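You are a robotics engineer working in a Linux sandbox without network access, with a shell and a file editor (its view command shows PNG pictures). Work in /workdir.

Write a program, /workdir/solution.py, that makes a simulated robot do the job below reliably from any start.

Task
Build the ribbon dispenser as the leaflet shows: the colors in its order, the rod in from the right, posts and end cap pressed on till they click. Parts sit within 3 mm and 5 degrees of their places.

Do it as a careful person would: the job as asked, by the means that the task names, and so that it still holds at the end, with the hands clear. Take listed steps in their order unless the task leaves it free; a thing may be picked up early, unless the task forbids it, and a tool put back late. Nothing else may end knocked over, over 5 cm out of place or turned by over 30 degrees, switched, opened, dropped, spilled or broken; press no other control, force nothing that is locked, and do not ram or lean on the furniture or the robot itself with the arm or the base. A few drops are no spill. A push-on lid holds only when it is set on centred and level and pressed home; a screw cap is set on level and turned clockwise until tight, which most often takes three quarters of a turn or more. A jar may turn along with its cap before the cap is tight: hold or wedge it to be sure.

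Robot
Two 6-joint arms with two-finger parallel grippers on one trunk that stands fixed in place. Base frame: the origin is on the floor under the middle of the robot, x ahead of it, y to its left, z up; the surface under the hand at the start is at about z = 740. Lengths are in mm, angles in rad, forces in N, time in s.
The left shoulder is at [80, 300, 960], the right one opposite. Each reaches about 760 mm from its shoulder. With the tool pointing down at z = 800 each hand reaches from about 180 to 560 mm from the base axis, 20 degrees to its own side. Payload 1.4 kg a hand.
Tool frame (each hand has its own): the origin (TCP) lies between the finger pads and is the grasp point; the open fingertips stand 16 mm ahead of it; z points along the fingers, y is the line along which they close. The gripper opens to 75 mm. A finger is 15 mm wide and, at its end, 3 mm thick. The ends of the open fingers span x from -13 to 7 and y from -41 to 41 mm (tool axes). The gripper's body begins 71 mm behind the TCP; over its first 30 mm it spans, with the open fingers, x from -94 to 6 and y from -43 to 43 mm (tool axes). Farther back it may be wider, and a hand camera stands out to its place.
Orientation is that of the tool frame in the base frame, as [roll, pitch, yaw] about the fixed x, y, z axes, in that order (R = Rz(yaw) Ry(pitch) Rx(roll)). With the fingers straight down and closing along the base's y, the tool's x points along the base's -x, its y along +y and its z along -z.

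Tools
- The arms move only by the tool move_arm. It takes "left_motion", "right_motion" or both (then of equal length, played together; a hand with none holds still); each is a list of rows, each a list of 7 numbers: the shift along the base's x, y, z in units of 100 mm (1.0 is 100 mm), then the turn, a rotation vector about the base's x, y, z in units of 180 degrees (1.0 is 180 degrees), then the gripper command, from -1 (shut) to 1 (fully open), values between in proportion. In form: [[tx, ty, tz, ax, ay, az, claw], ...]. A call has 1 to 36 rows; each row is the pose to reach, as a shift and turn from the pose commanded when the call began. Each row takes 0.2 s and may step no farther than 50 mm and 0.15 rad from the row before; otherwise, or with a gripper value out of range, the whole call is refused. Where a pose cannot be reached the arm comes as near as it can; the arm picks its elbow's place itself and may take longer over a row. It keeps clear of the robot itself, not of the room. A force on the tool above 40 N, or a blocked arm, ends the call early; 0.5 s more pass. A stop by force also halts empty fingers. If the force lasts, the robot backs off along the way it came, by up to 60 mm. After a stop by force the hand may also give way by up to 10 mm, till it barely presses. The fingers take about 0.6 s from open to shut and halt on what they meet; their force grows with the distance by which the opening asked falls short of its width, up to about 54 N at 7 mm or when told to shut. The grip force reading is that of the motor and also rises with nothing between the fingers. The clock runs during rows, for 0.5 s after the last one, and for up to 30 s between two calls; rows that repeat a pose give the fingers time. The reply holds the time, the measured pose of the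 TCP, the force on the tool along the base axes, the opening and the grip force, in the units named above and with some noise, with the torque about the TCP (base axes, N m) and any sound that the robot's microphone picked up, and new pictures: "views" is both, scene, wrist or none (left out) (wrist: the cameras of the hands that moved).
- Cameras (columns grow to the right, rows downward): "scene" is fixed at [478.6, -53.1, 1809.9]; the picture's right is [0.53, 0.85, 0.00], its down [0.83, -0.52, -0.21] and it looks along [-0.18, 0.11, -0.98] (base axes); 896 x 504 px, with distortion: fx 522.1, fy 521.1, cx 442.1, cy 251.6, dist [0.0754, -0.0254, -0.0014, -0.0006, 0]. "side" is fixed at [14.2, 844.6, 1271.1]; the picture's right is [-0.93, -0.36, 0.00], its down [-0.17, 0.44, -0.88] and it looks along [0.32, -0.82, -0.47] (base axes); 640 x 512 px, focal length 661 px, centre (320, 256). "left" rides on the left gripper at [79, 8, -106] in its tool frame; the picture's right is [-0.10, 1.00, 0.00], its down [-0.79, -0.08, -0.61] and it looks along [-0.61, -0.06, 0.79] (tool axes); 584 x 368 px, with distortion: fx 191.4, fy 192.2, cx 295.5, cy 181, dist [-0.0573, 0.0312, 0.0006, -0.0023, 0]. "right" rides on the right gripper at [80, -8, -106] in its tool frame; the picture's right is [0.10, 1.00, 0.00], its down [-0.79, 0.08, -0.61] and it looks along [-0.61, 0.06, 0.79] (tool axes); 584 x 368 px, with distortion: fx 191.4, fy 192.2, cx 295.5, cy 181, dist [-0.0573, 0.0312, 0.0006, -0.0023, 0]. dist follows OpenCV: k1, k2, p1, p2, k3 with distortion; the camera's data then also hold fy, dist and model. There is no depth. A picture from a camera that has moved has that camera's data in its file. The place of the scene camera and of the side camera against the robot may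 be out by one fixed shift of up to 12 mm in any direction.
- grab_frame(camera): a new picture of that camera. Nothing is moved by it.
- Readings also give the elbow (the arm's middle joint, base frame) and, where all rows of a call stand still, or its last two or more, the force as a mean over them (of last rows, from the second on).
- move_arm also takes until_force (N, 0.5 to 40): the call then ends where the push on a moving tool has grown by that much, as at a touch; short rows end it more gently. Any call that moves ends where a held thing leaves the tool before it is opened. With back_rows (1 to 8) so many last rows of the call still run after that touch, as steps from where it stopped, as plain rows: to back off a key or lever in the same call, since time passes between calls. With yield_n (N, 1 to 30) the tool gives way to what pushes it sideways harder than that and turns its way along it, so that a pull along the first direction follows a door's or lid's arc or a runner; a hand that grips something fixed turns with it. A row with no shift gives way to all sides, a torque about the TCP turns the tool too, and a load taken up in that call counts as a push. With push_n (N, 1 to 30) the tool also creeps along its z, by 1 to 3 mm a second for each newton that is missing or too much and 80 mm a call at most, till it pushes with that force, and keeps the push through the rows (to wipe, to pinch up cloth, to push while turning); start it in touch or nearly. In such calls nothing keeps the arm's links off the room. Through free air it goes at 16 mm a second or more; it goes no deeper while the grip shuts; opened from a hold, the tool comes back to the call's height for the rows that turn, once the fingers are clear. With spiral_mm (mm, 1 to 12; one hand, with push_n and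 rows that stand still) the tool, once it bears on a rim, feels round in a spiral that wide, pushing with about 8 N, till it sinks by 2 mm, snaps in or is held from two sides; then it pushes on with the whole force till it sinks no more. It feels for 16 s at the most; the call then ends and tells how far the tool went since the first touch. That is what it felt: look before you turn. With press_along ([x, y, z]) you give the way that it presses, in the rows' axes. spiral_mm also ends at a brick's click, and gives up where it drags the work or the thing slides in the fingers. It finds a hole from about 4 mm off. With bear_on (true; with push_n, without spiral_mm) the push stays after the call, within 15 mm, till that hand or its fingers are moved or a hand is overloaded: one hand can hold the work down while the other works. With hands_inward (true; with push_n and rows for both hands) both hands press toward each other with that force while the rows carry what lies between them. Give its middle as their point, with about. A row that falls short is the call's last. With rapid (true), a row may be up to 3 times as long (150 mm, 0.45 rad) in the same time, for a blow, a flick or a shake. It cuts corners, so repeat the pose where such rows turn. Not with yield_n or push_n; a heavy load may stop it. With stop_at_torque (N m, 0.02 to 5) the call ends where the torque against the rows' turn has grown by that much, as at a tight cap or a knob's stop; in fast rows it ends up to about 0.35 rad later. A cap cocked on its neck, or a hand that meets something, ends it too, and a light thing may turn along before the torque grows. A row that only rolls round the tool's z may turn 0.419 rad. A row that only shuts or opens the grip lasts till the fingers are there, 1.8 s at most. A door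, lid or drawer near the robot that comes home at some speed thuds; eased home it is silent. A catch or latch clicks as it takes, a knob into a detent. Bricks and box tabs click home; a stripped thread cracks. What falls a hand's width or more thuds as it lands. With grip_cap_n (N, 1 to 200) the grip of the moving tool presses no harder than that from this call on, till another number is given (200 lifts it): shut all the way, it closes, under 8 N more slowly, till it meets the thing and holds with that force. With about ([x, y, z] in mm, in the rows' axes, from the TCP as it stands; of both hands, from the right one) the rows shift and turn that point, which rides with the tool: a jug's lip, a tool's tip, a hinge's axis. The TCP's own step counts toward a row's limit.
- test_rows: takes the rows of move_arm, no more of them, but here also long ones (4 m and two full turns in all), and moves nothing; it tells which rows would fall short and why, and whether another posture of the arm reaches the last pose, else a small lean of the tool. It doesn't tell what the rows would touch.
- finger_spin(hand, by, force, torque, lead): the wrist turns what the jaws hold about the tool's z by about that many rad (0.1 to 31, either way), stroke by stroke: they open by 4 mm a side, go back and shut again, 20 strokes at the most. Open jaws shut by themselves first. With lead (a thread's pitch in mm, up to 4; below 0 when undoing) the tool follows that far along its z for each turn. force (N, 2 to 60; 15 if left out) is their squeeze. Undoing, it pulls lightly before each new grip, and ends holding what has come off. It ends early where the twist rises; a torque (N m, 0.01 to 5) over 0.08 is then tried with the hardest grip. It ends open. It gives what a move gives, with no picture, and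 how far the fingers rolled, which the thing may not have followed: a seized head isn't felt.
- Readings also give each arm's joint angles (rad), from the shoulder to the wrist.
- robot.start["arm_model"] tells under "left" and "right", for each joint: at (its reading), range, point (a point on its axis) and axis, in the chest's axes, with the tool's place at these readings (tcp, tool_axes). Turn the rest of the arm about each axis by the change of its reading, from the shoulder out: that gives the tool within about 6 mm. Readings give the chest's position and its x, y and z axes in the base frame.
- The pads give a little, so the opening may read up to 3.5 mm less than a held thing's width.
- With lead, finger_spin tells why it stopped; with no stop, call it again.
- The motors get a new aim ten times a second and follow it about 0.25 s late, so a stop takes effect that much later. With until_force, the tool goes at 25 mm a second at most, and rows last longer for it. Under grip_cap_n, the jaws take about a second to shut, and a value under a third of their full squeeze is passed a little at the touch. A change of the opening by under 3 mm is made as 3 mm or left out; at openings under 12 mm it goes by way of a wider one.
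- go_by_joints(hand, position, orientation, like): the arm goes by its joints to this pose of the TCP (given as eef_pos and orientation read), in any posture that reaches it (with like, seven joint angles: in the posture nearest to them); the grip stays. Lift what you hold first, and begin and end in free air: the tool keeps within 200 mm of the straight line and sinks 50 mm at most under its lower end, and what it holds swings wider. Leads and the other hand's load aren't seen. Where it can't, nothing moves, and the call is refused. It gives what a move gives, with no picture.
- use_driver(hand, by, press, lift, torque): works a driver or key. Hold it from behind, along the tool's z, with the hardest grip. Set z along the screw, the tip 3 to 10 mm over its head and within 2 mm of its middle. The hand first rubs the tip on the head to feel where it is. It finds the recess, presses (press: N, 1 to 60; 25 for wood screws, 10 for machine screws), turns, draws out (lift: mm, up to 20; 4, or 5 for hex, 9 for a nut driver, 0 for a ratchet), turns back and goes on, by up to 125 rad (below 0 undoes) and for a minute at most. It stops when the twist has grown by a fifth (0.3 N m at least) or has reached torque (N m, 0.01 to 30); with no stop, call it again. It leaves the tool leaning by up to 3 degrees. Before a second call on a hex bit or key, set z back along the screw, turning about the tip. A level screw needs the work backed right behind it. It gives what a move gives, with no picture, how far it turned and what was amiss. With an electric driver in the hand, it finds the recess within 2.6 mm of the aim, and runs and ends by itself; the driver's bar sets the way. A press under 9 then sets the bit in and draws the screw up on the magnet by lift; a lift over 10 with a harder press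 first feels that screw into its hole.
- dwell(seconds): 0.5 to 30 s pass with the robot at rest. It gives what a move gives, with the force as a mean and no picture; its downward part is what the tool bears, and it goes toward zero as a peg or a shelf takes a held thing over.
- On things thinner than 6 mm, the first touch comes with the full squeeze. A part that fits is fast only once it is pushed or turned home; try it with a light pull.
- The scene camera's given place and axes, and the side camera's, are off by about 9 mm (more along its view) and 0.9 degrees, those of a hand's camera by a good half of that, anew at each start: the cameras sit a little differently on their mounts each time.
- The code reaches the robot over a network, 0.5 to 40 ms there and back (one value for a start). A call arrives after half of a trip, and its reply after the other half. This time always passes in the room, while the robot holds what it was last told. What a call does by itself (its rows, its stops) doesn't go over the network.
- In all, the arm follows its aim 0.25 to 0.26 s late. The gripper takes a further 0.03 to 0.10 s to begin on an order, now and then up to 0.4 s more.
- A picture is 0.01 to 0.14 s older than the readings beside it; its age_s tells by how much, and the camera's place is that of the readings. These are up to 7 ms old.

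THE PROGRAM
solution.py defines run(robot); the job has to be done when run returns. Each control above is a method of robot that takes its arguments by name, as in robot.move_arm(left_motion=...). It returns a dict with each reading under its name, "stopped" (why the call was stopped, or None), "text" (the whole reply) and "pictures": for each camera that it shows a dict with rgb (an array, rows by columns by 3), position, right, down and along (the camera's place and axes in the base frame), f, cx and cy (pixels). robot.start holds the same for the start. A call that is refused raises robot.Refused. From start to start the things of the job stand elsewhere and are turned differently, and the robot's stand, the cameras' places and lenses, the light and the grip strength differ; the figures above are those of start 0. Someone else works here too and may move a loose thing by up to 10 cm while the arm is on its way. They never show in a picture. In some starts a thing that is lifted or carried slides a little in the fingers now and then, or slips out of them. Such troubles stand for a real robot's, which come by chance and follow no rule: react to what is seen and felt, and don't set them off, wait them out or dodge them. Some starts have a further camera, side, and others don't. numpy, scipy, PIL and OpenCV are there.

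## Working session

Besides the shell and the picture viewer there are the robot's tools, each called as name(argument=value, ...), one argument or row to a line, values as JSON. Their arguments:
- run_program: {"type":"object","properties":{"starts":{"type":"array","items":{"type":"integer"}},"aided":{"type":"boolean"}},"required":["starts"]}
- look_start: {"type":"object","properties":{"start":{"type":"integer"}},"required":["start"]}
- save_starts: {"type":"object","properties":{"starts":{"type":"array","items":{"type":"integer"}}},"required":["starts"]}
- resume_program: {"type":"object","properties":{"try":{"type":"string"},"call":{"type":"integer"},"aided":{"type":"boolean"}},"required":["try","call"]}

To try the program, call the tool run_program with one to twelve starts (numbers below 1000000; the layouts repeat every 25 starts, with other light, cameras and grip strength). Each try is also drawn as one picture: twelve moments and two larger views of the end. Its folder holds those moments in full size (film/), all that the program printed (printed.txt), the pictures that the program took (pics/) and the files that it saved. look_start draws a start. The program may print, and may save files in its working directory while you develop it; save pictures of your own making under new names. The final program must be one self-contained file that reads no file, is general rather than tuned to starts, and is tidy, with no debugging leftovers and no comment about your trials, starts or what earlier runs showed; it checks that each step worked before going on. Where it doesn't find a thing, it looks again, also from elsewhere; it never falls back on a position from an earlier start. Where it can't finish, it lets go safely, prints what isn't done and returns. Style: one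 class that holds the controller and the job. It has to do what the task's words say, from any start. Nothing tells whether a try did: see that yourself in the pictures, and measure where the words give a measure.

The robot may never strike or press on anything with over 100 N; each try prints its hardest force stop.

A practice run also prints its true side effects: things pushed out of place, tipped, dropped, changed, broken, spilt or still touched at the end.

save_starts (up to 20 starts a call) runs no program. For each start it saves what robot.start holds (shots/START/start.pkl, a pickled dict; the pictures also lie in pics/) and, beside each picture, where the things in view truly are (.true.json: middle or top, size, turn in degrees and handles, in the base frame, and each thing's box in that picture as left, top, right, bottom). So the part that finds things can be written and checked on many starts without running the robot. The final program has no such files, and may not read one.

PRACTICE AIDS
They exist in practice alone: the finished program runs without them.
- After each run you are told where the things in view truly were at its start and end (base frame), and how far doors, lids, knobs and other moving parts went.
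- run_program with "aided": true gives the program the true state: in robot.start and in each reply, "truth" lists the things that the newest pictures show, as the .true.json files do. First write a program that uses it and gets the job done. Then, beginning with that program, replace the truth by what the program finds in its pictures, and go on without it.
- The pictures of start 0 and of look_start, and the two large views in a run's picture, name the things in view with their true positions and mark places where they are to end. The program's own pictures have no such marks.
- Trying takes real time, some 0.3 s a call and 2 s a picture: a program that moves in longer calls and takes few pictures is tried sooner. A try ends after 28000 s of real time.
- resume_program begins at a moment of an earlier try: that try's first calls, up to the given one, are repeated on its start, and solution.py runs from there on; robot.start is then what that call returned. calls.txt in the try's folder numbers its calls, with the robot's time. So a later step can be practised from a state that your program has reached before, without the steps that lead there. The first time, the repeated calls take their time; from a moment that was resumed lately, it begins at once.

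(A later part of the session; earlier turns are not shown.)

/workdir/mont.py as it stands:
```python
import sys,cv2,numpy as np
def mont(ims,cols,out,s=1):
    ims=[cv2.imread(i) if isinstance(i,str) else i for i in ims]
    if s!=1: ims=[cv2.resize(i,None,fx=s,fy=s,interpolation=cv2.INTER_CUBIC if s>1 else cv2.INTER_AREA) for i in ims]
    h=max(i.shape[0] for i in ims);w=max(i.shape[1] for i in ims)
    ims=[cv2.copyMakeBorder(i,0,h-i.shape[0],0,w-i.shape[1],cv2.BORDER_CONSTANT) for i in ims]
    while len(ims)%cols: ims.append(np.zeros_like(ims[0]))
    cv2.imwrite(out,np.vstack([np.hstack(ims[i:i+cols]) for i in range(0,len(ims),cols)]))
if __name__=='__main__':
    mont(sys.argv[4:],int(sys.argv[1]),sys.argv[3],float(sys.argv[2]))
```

View /workdir/tmp/a.png

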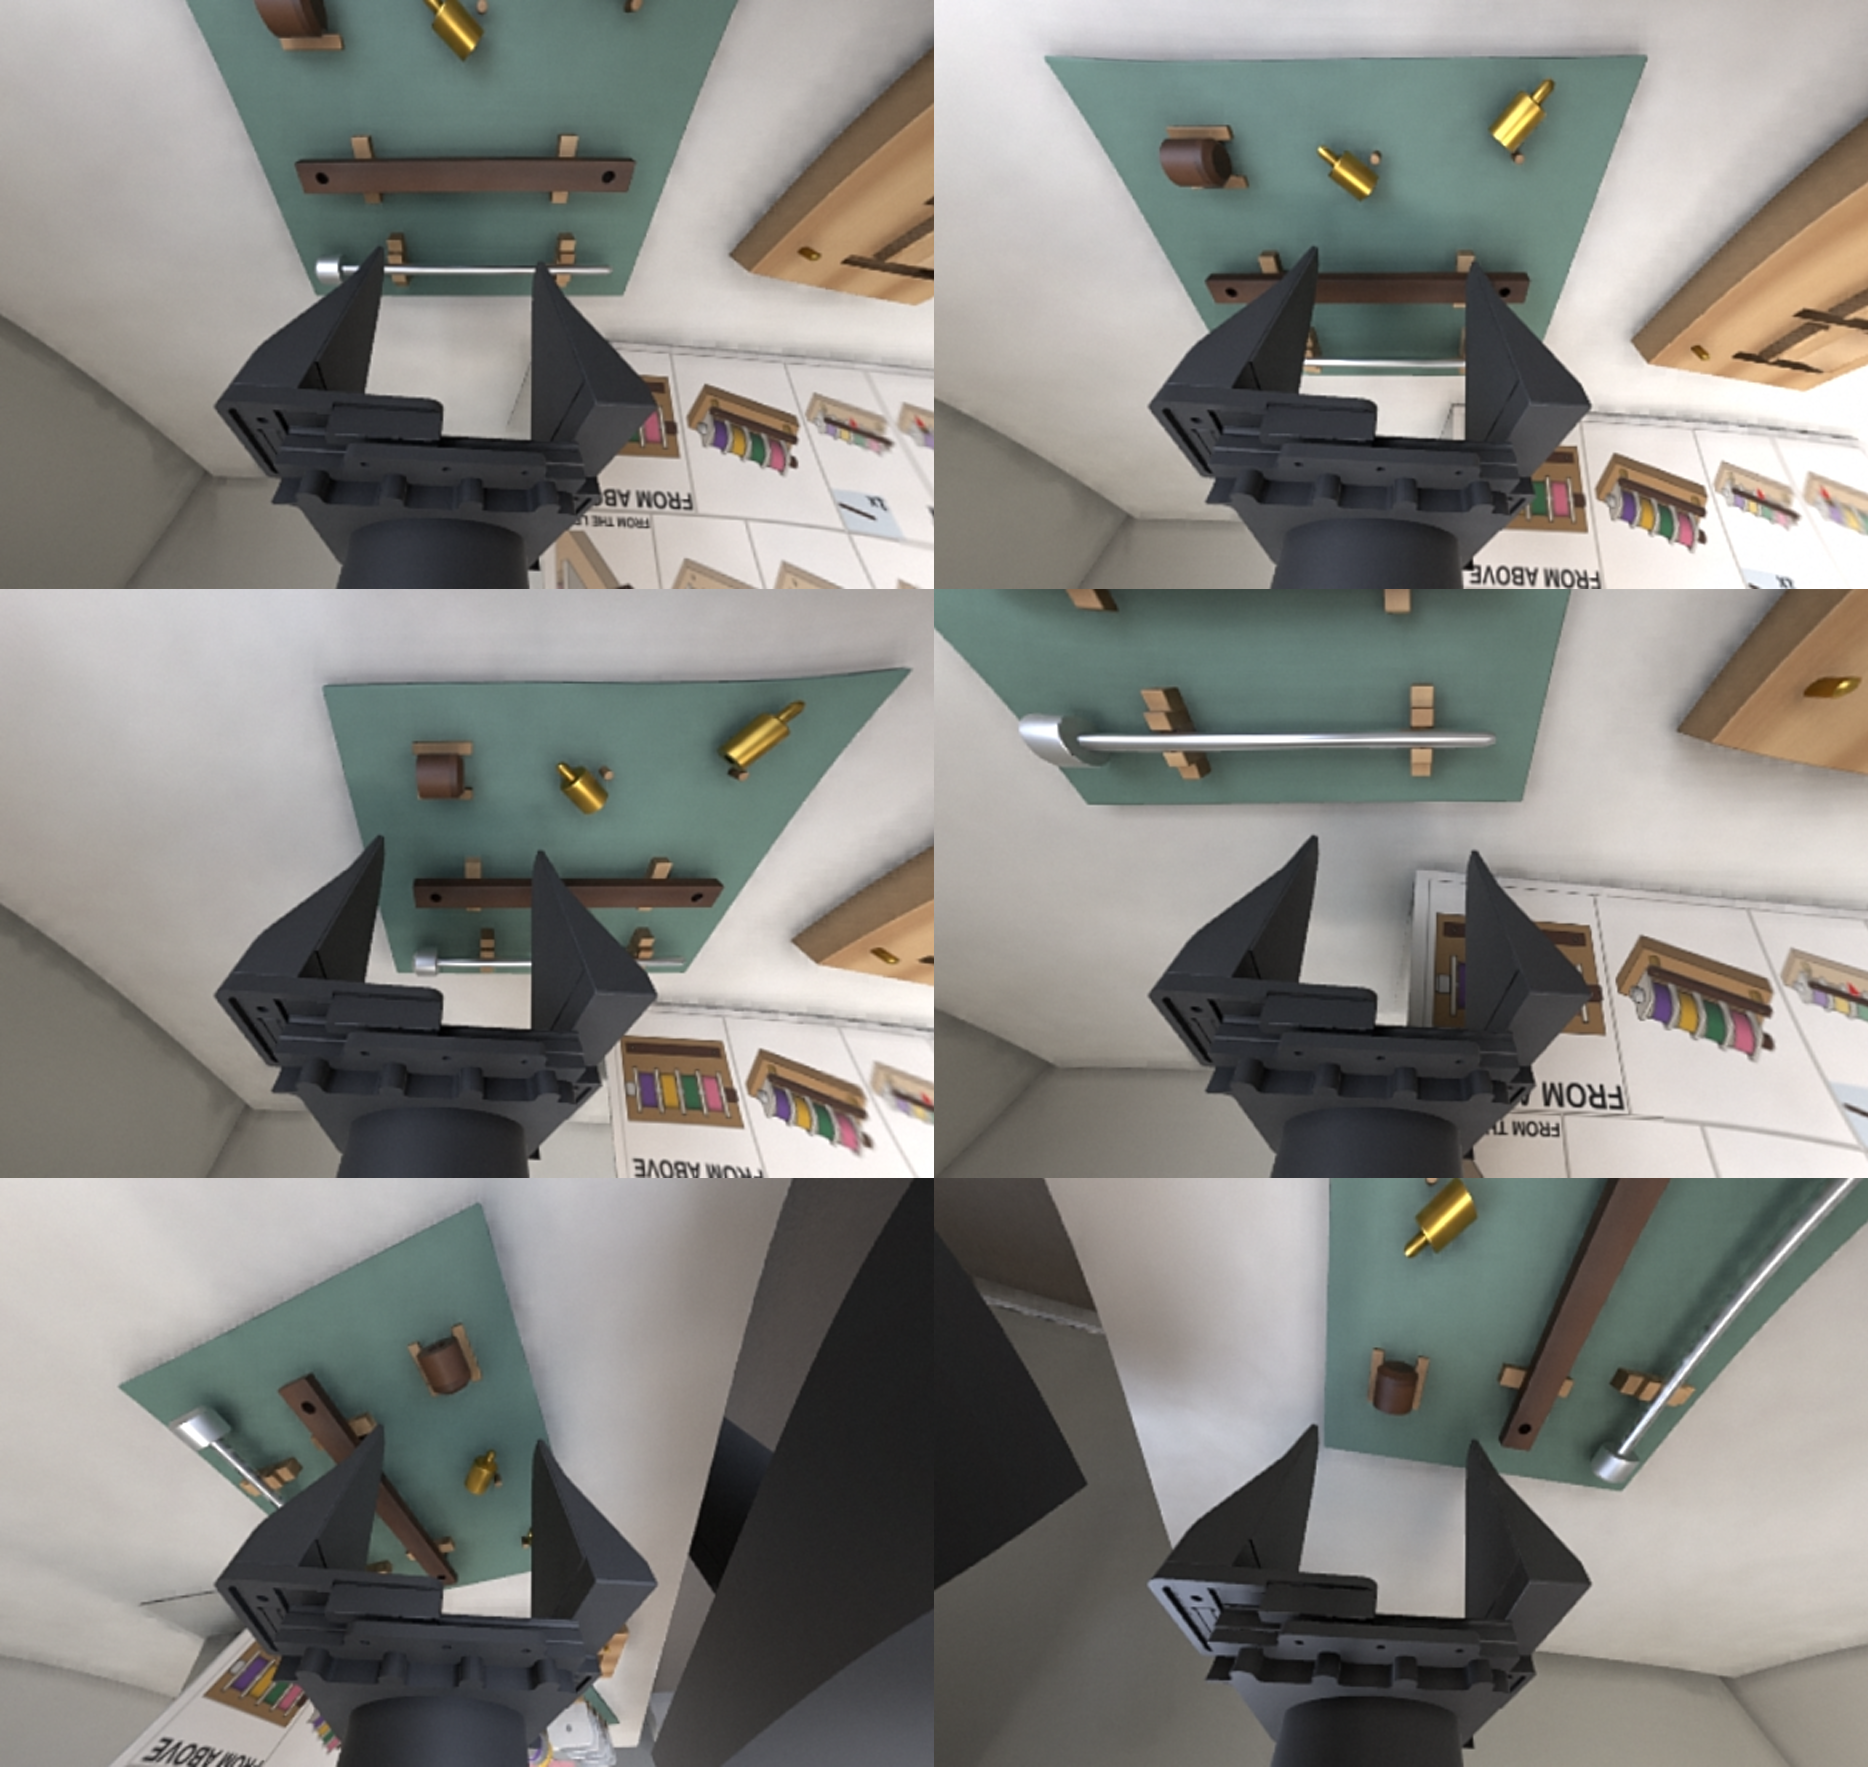

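View /workdir/tmp/b.png

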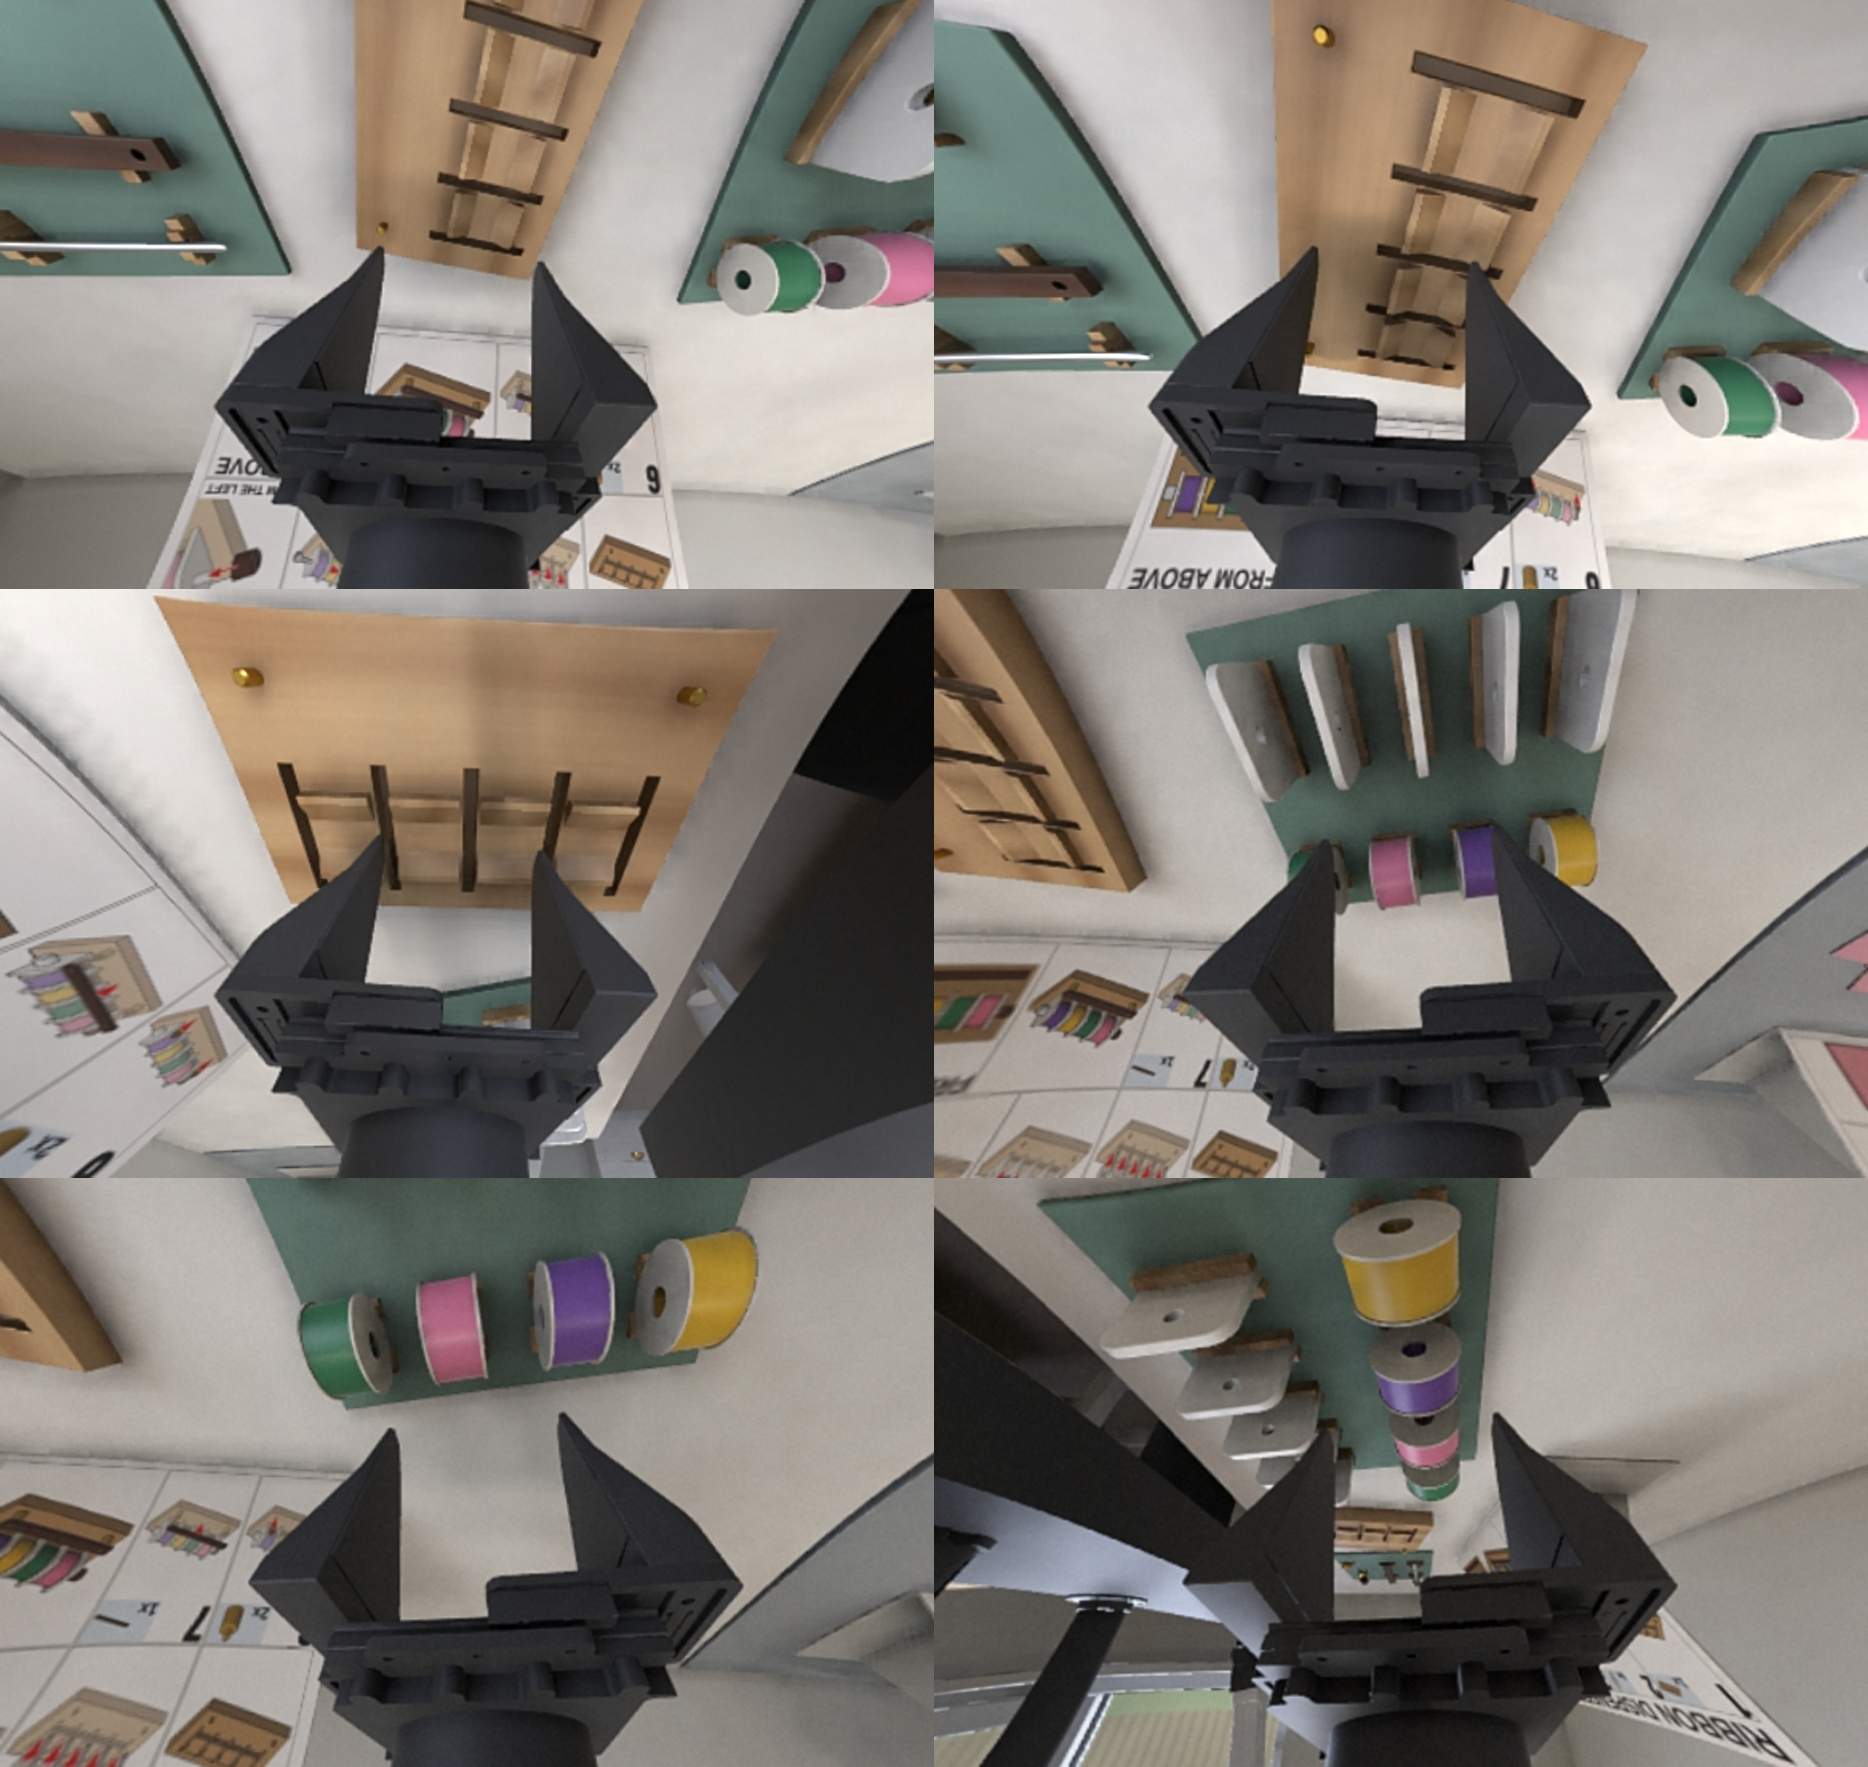

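```bash
cd /workdir; python3 - <<'E'
import cv2
from mont import mont
P='runs/003_start0/pics/'
def c(n,x,y,r=30,s=7): return cv2.resize(cv2.convertScaleAbs(cv2.imread(P+n)[y-r:y+r,x-r:x+r],alpha=1.6),None,fx=s,fy=s,interpolation=cv2.INTER_CUBIC)
mont([c('005_right.png',163,100),c('010_right.png',278,118),c('013_right.png',288,130),c('006_right.png',476,92)],4,'tmp/a.png')
mont([cv2.convertScaleAbs(cv2.imread(P+n)[0:300,:],alpha=1.8) for n in('029_side.png','033_side.png','036_side.png','038_side.png')]+[cv2.convertScaleAbs(cv2.imread(P+n)[100:],alpha=1.8) for n in('030_left.png','032_left.png')],2,'tmp/b.png',1.3)
E
```

```text
(no output)
```

View /workdir/tmp/a.png

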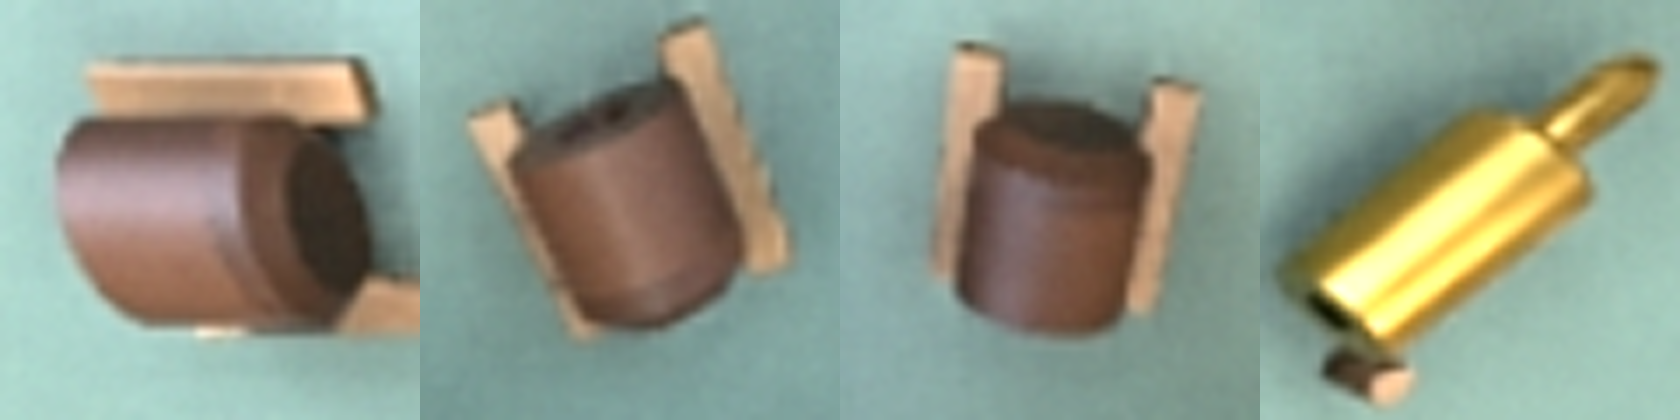

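View /workdir/tmp/b.png

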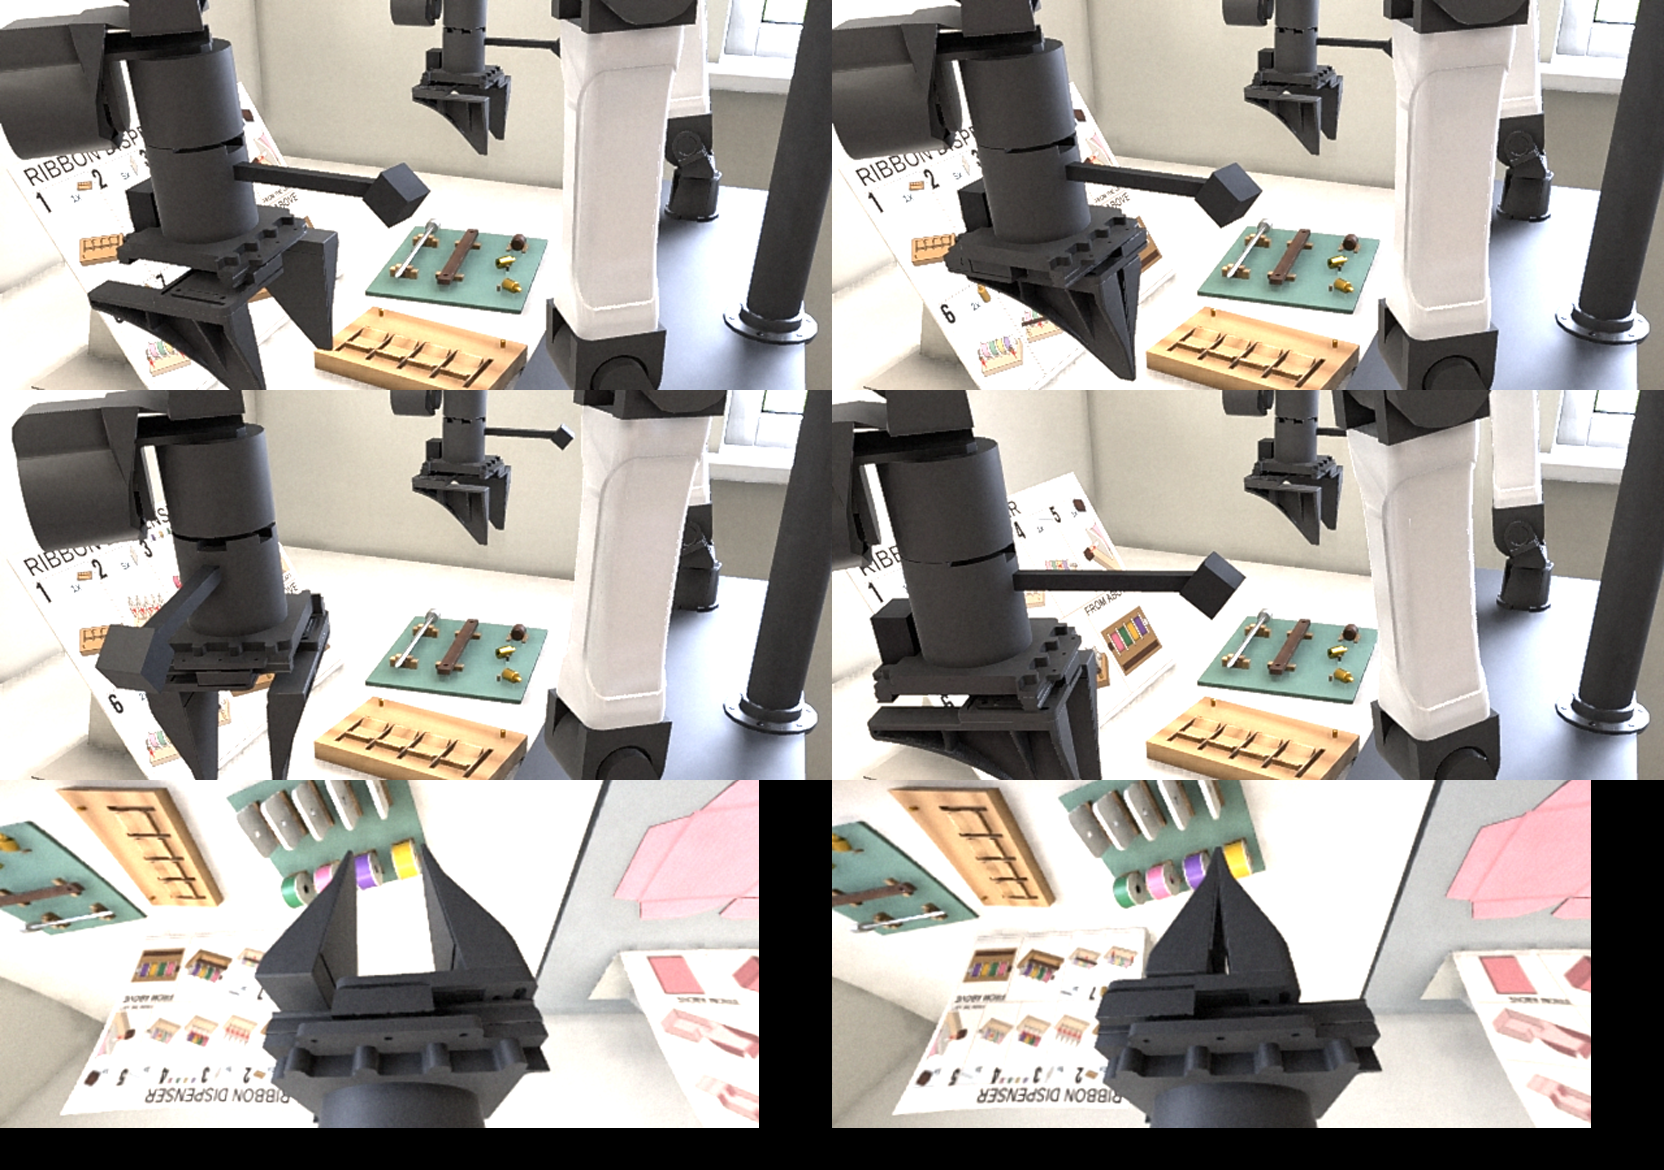

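```bash
cd /workdir; cat > devv.py <<'E'
import numpy as np,cv2,pickle,json
from scipy.optimize import least_squares
from scipy.spatial.transform import Rotation as Rot
from mont import mont
np.set_printoptions(precision=2,suppress=True,linewidth=170)
def rv(v): return Rot.from_rotvec(v).as_matrix()
def lg(R): return Rot.from_matrix(R).as_rotvec()
def T(R=np.eye(3),p=(0,0,0)):
    M=np.eye(4);M[:3,:3]=R;M[:3,3]=p;return M
def X6(v): return T(rv(v[3:]),v[:3])
def inv(M): return T(M[:3,:3].T,-M[:3,:3].T@M[:3,3])
def ap(M,P): return np.asarray(P,float)@M[:3,:3].T+M[:3,3]
def yawT(p,deg): return T(rv([0,0,np.radians(deg)]),p)
class Cam:
    def __init__(s,p):
        s.rgb=p['rgb'];s.K=np.array([[p['f'],0,p['cx']],[0,p.get('fy',p['f']),p['cy']],[0,0,1.]])
        s.d=np.array(p.get('dist',np.zeros(5)),float)
        R=np.array([p['right'],p['down'],p['along']]).T;u,_,v=np.linalg.svd(R)
        s.T=T(u@v,p['position'])
    def pr(s,P,M=None):
        Q=ap(inv(s.T if M is None else M),np.reshape(P,(-1,3)))
        x=Q[:,0]/Q[:,2];y=Q[:,1]/Q[:,2];r=x*x+y*y;k1,k2,p1,p2,k3=s.d
        g=1+r*(k1+r*(k2+r*k3))
        return np.c_[s.K[0,0]*(x*g+2*p1*x*y+p2*(r+2*x*x))+s.K[0,2],s.K[1,1]*(y*g+p1*(r+2*y*y)+2*p2*x*y)+s.K[1,2]]
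    def pnp(s,P,uv):
        r=least_squares(lambda v:(s.pr(P,s.T@X6(v))-uv).ravel(),np.zeros(6),x_scale=[1,1,1,.01,.01,.01])
        s.T=s.T@X6(r.x);return r.x,r.fun
    def rect(s,M,x0,x1,y0,y1,k=5,grid=10):
        xs=np.arange(x0,x1,1/k);ys=np.arange(y1,y0,-1/k);Xg,Yg=np.meshgrid(xs,ys)
        uv=s.pr(ap(M,np.c_[Xg.ravel(),Yg.ravel(),0*Xg.ravel()])).reshape(*Xg.shape,2).astype(np.float32)
        im=cv2.remap(s.rgb[...,::-1],uv[...,0],uv[...,1],cv2.INTER_CUBIC).copy()
        if grid:
          for x in range(int(np.ceil(x0/grid))*grid,int(x1),grid):
            for y in range(int(np.ceil(y0/grid))*grid,int(y1),grid):
                cv2.drawMarker(im,(int((x-x0)*k),int((y1-y)*k)),(255,0,0) if x and y else (0,0,255),0,5)
        return im
def load(run):
    L=pickle.load(open(f'/workdir/runs/{run}/log.pkl','rb'));return L
def pose(r,h): return T(Rot.from_euler('xyz',r[h+'_orientation']).as_matrix(),r[h+'_eef_pos'])
E
python3 - <<'E'
import sys;sys.path.insert(0,'/workdir')
from devv import *
L=dict(load('003_start0'))
B=yawT([324,21,740],-7)
c=Cam(L['r12']['pictures']['right'])
uv=np.array([[156,597-589],[776,631-589],[641,911-589]])/1.6-.19
uv=np.r_[uv,np.array([[293,903-589]])/1.6-.19]
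for h in (24,26,28):
    c=Cam(L['r12']['pictures']['right'])
    P=ap(B,[[108,-68,h],[-108,-68,h],[-108,68,h],[108,68,h]])
    x,f=c.pnp(P[:4],uv);print(h,x[:3],np.degrees(x[3:]),f)
a=c.rect(B@T(p=[0,0,28]),-115,115,-75,75,6)
cv2.imwrite('tmp/a.png',a)
E
```

```text
24 [ 5.02 -1.33 -6.23] [ 0.42 -0.19  0.09] [ 0.3   0.1   0.35 -0.14 -0.73 -0.39 -0.64  0.4 ]
26 [ 5.04 -0.13 -7.83] [ 0.42 -0.19  0.09] [ 0.3   0.1   0.35 -0.14 -0.73 -0.39 -0.64  0.4 ]
28 [ 5.06  1.07 -9.43] [ 0.42 -0.19  0.09] [ 0.3   0.1   0.35 -0.14 -0.73 -0.39 -0.64  0.4 ]
```

View /workdir/tmp/a.png

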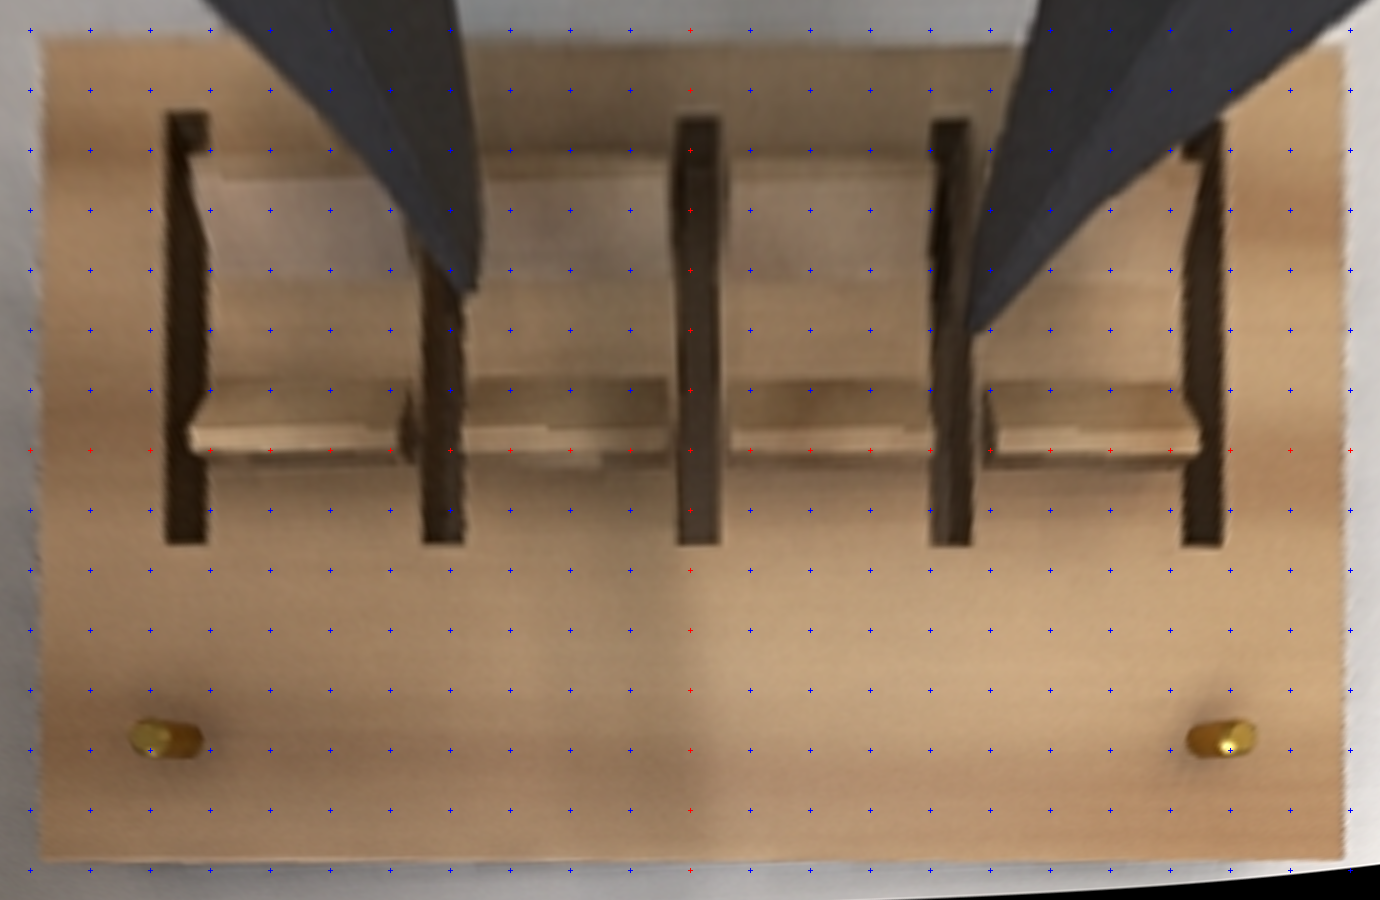

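```bash
cd /workdir; python3 - <<'E'
import sys;sys.path.insert(0,'/workdir')
from devv import *
import glob
seen={}
for s in range(40):
    for f in glob.glob(f'shots/{s}/pics/*.true.json'):
        for t in json.load(open(f))['things']:
            seen.setdefault(t['name'],{})[s]=t
for k,v in seen.items(): print(k,len(v),list(v.values())[0])
L=dict(load('003_start0'))
for k,r in L.items():
    for t in r.get('truth',[]):
        if t['name']=='rod board': rb=t
print(rb)
RB=yawT([370,-271,748],-84)
ims=[]
c=Cam(L['r2']['pictures']['right'])
sx,sy=rb['size'][0]/2,rb['size'][1]/2
uv=np.array([[1045-934,58],[1647-934,56]])/1.6-.19
print(c.pr(ap(RB,[[sx,-sy,0],[-sx,-sy,0],[-sx,sy,0],[sx,sy,0]])),uv)
c=Cam(L['r3']['pictures']['right'])
uv=np.array([[324,686-589],[911,668-589],[684,972-589],[397,972-589]])/1.6-.19
x,f=c.pnp(ap(RB,[[sx,-sy,0],[-sx,-sy,0],[-sx,sy,0],[sx,sy,0]]),uv);print(x[:3],np.degrees(x[3:]),f)
cv2.imwrite('tmp/a.png',c.rect(RB,-125,125,-115,115,5))
E
```

```text
dispenser base 40 {'name': 'dispenser base', 'centre': [324.0, 21.0, 758.0], 'size': [216.0, 136.0, 36.0], 'yaw': -7.0, 'tilt': 0, 'foot_top_z': [740.0, 776.0], 'box': [71, 66, 208, 184]}
white divider 40 {'name': 'white divider', 'centre': [298.0, 236.0, 779.0], 'size': [6.0, 70.0, 62.0], 'yaw': -79.0, 'tilt': 0, 'foot_top_z': [748.0, 810.0], 'box': [239, 81, 267, 131]}
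pink ribbon spool 40 {'name': 'pink ribbon spool', 'centre': [400.0, 318.0, 776.0], 'size': [56.0, 56.0, 30.0], 'yaw': 11.0, 'tilt': 90, 'foot_top_z': [747.0, 805.0], 'box': [299, 138, 324, 171]}
green ribbon spool 40 {'name': 'green ribbon spool', 'centre': [413.0, 255.0, 776.0], 'size': [56.0, 56.0, 30.0], 'yaw': 11.0, 'tilt': 90, 'foot_top_z': [747.0, 805.0], 'box': [267, 148, 293, 180]}
yellow ribbon spool 40 {'name': 'yellow ribbon spool', 'centre': [375.0, 443.0, 776.0], 'size': [56.0, 56.0, 30.0], 'yaw': 11.0, 'tilt': 90, 'foot_top_z': [747.0, 805.0], 'box': [368, 114, 397, 151]}
purple ribbon spool 40 {'name': 'purple ribbon spool', 'centre': [388.0, 380.0, 776.0], 'size': [56.0, 56.0, 30.0], 'yaw': 11.0, 'tilt': 90, 'foot_top_z': [747.0, 805.0], 'box': [333, 126, 359, 161]}
spool rod 40 {'name': 'spool rod', 'centre': [441.0, -265.0, 764.0], 'size': [22.0, 22.0, 210.0], 'yaw': -174.0, 'tilt': 90, 'foot_top_z': [751.0, 777.0], 'box': [25, 190, 109, 211]}
dark guide bar 40 {'name': 'dark guide bar', 'centre': [375.0, -270.0, 760.0], 'size': [196.0, 18.0, 9.0], 'yaw': -84.0, 'tilt': 0, 'foot_top_z': [756.0, 765.0], 'box': [-9, 162, 87, 189]}
rod end cap 40 {'name': 'rod end cap', 'centre': [307.0, -352.0, 759.0], 'size': [22.0, 22.0, 22.0], 'yaw': 6.0, 'tilt': 90, 'foot_top_z': [748.0, 770.0], 'box': [-75, 143, -29, 159]}
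brass guide post 40 {'name': 'brass guide post', 'centre': [306.0, -282.0, 756.0], 'size': [16.0, 16.0, 30.0], 'yaw': -117.0, 'tilt': 90, 'foot_top_z': [748.0, 764.0], 'box': [-19, 141, 17, 153]}
spool board 23 {'name': 'spool board', 'centre': [334.0, 337.0, 750.0], 'size': [260.0, 220.0, 20.0], 'yaw': -79.0, 'tilt': 0, 'foot_top_z': [740.0, 760.0], 'box': [223, 4, 395, 175]}
rod board 17 {'name': 'rod board', 'centre': [556.0, -288.0, 752.0], 'size': [260.0, 220.0, 25.0], 'yaw': -84.0, 'tilt': 0, 'foot_top_z': [740.0, 765.0], 'box': [-47, 202, 124, 267]}
{'name': 'rod board', 'centre': [370.0, -271.0, 752.0], 'size': [260.0, 220.0, 25.0], 'yaw': -84.0, 'tilt': 0, 'foot_top_z': [740.0, 765.0]}
[[ 56.47  26.65]
 [465.05  29.2 ]
 [378.02 238.54]
 [186.38 238.39]] [[ 69.19  36.06]
 [445.44  34.81]]
[ 8.68  3.99 -9.14] [-0.35 -0.39 -0.28] [-0.29 -0.22 -0.05  0.2   0.3   0.03  0.47 -0.11]
```

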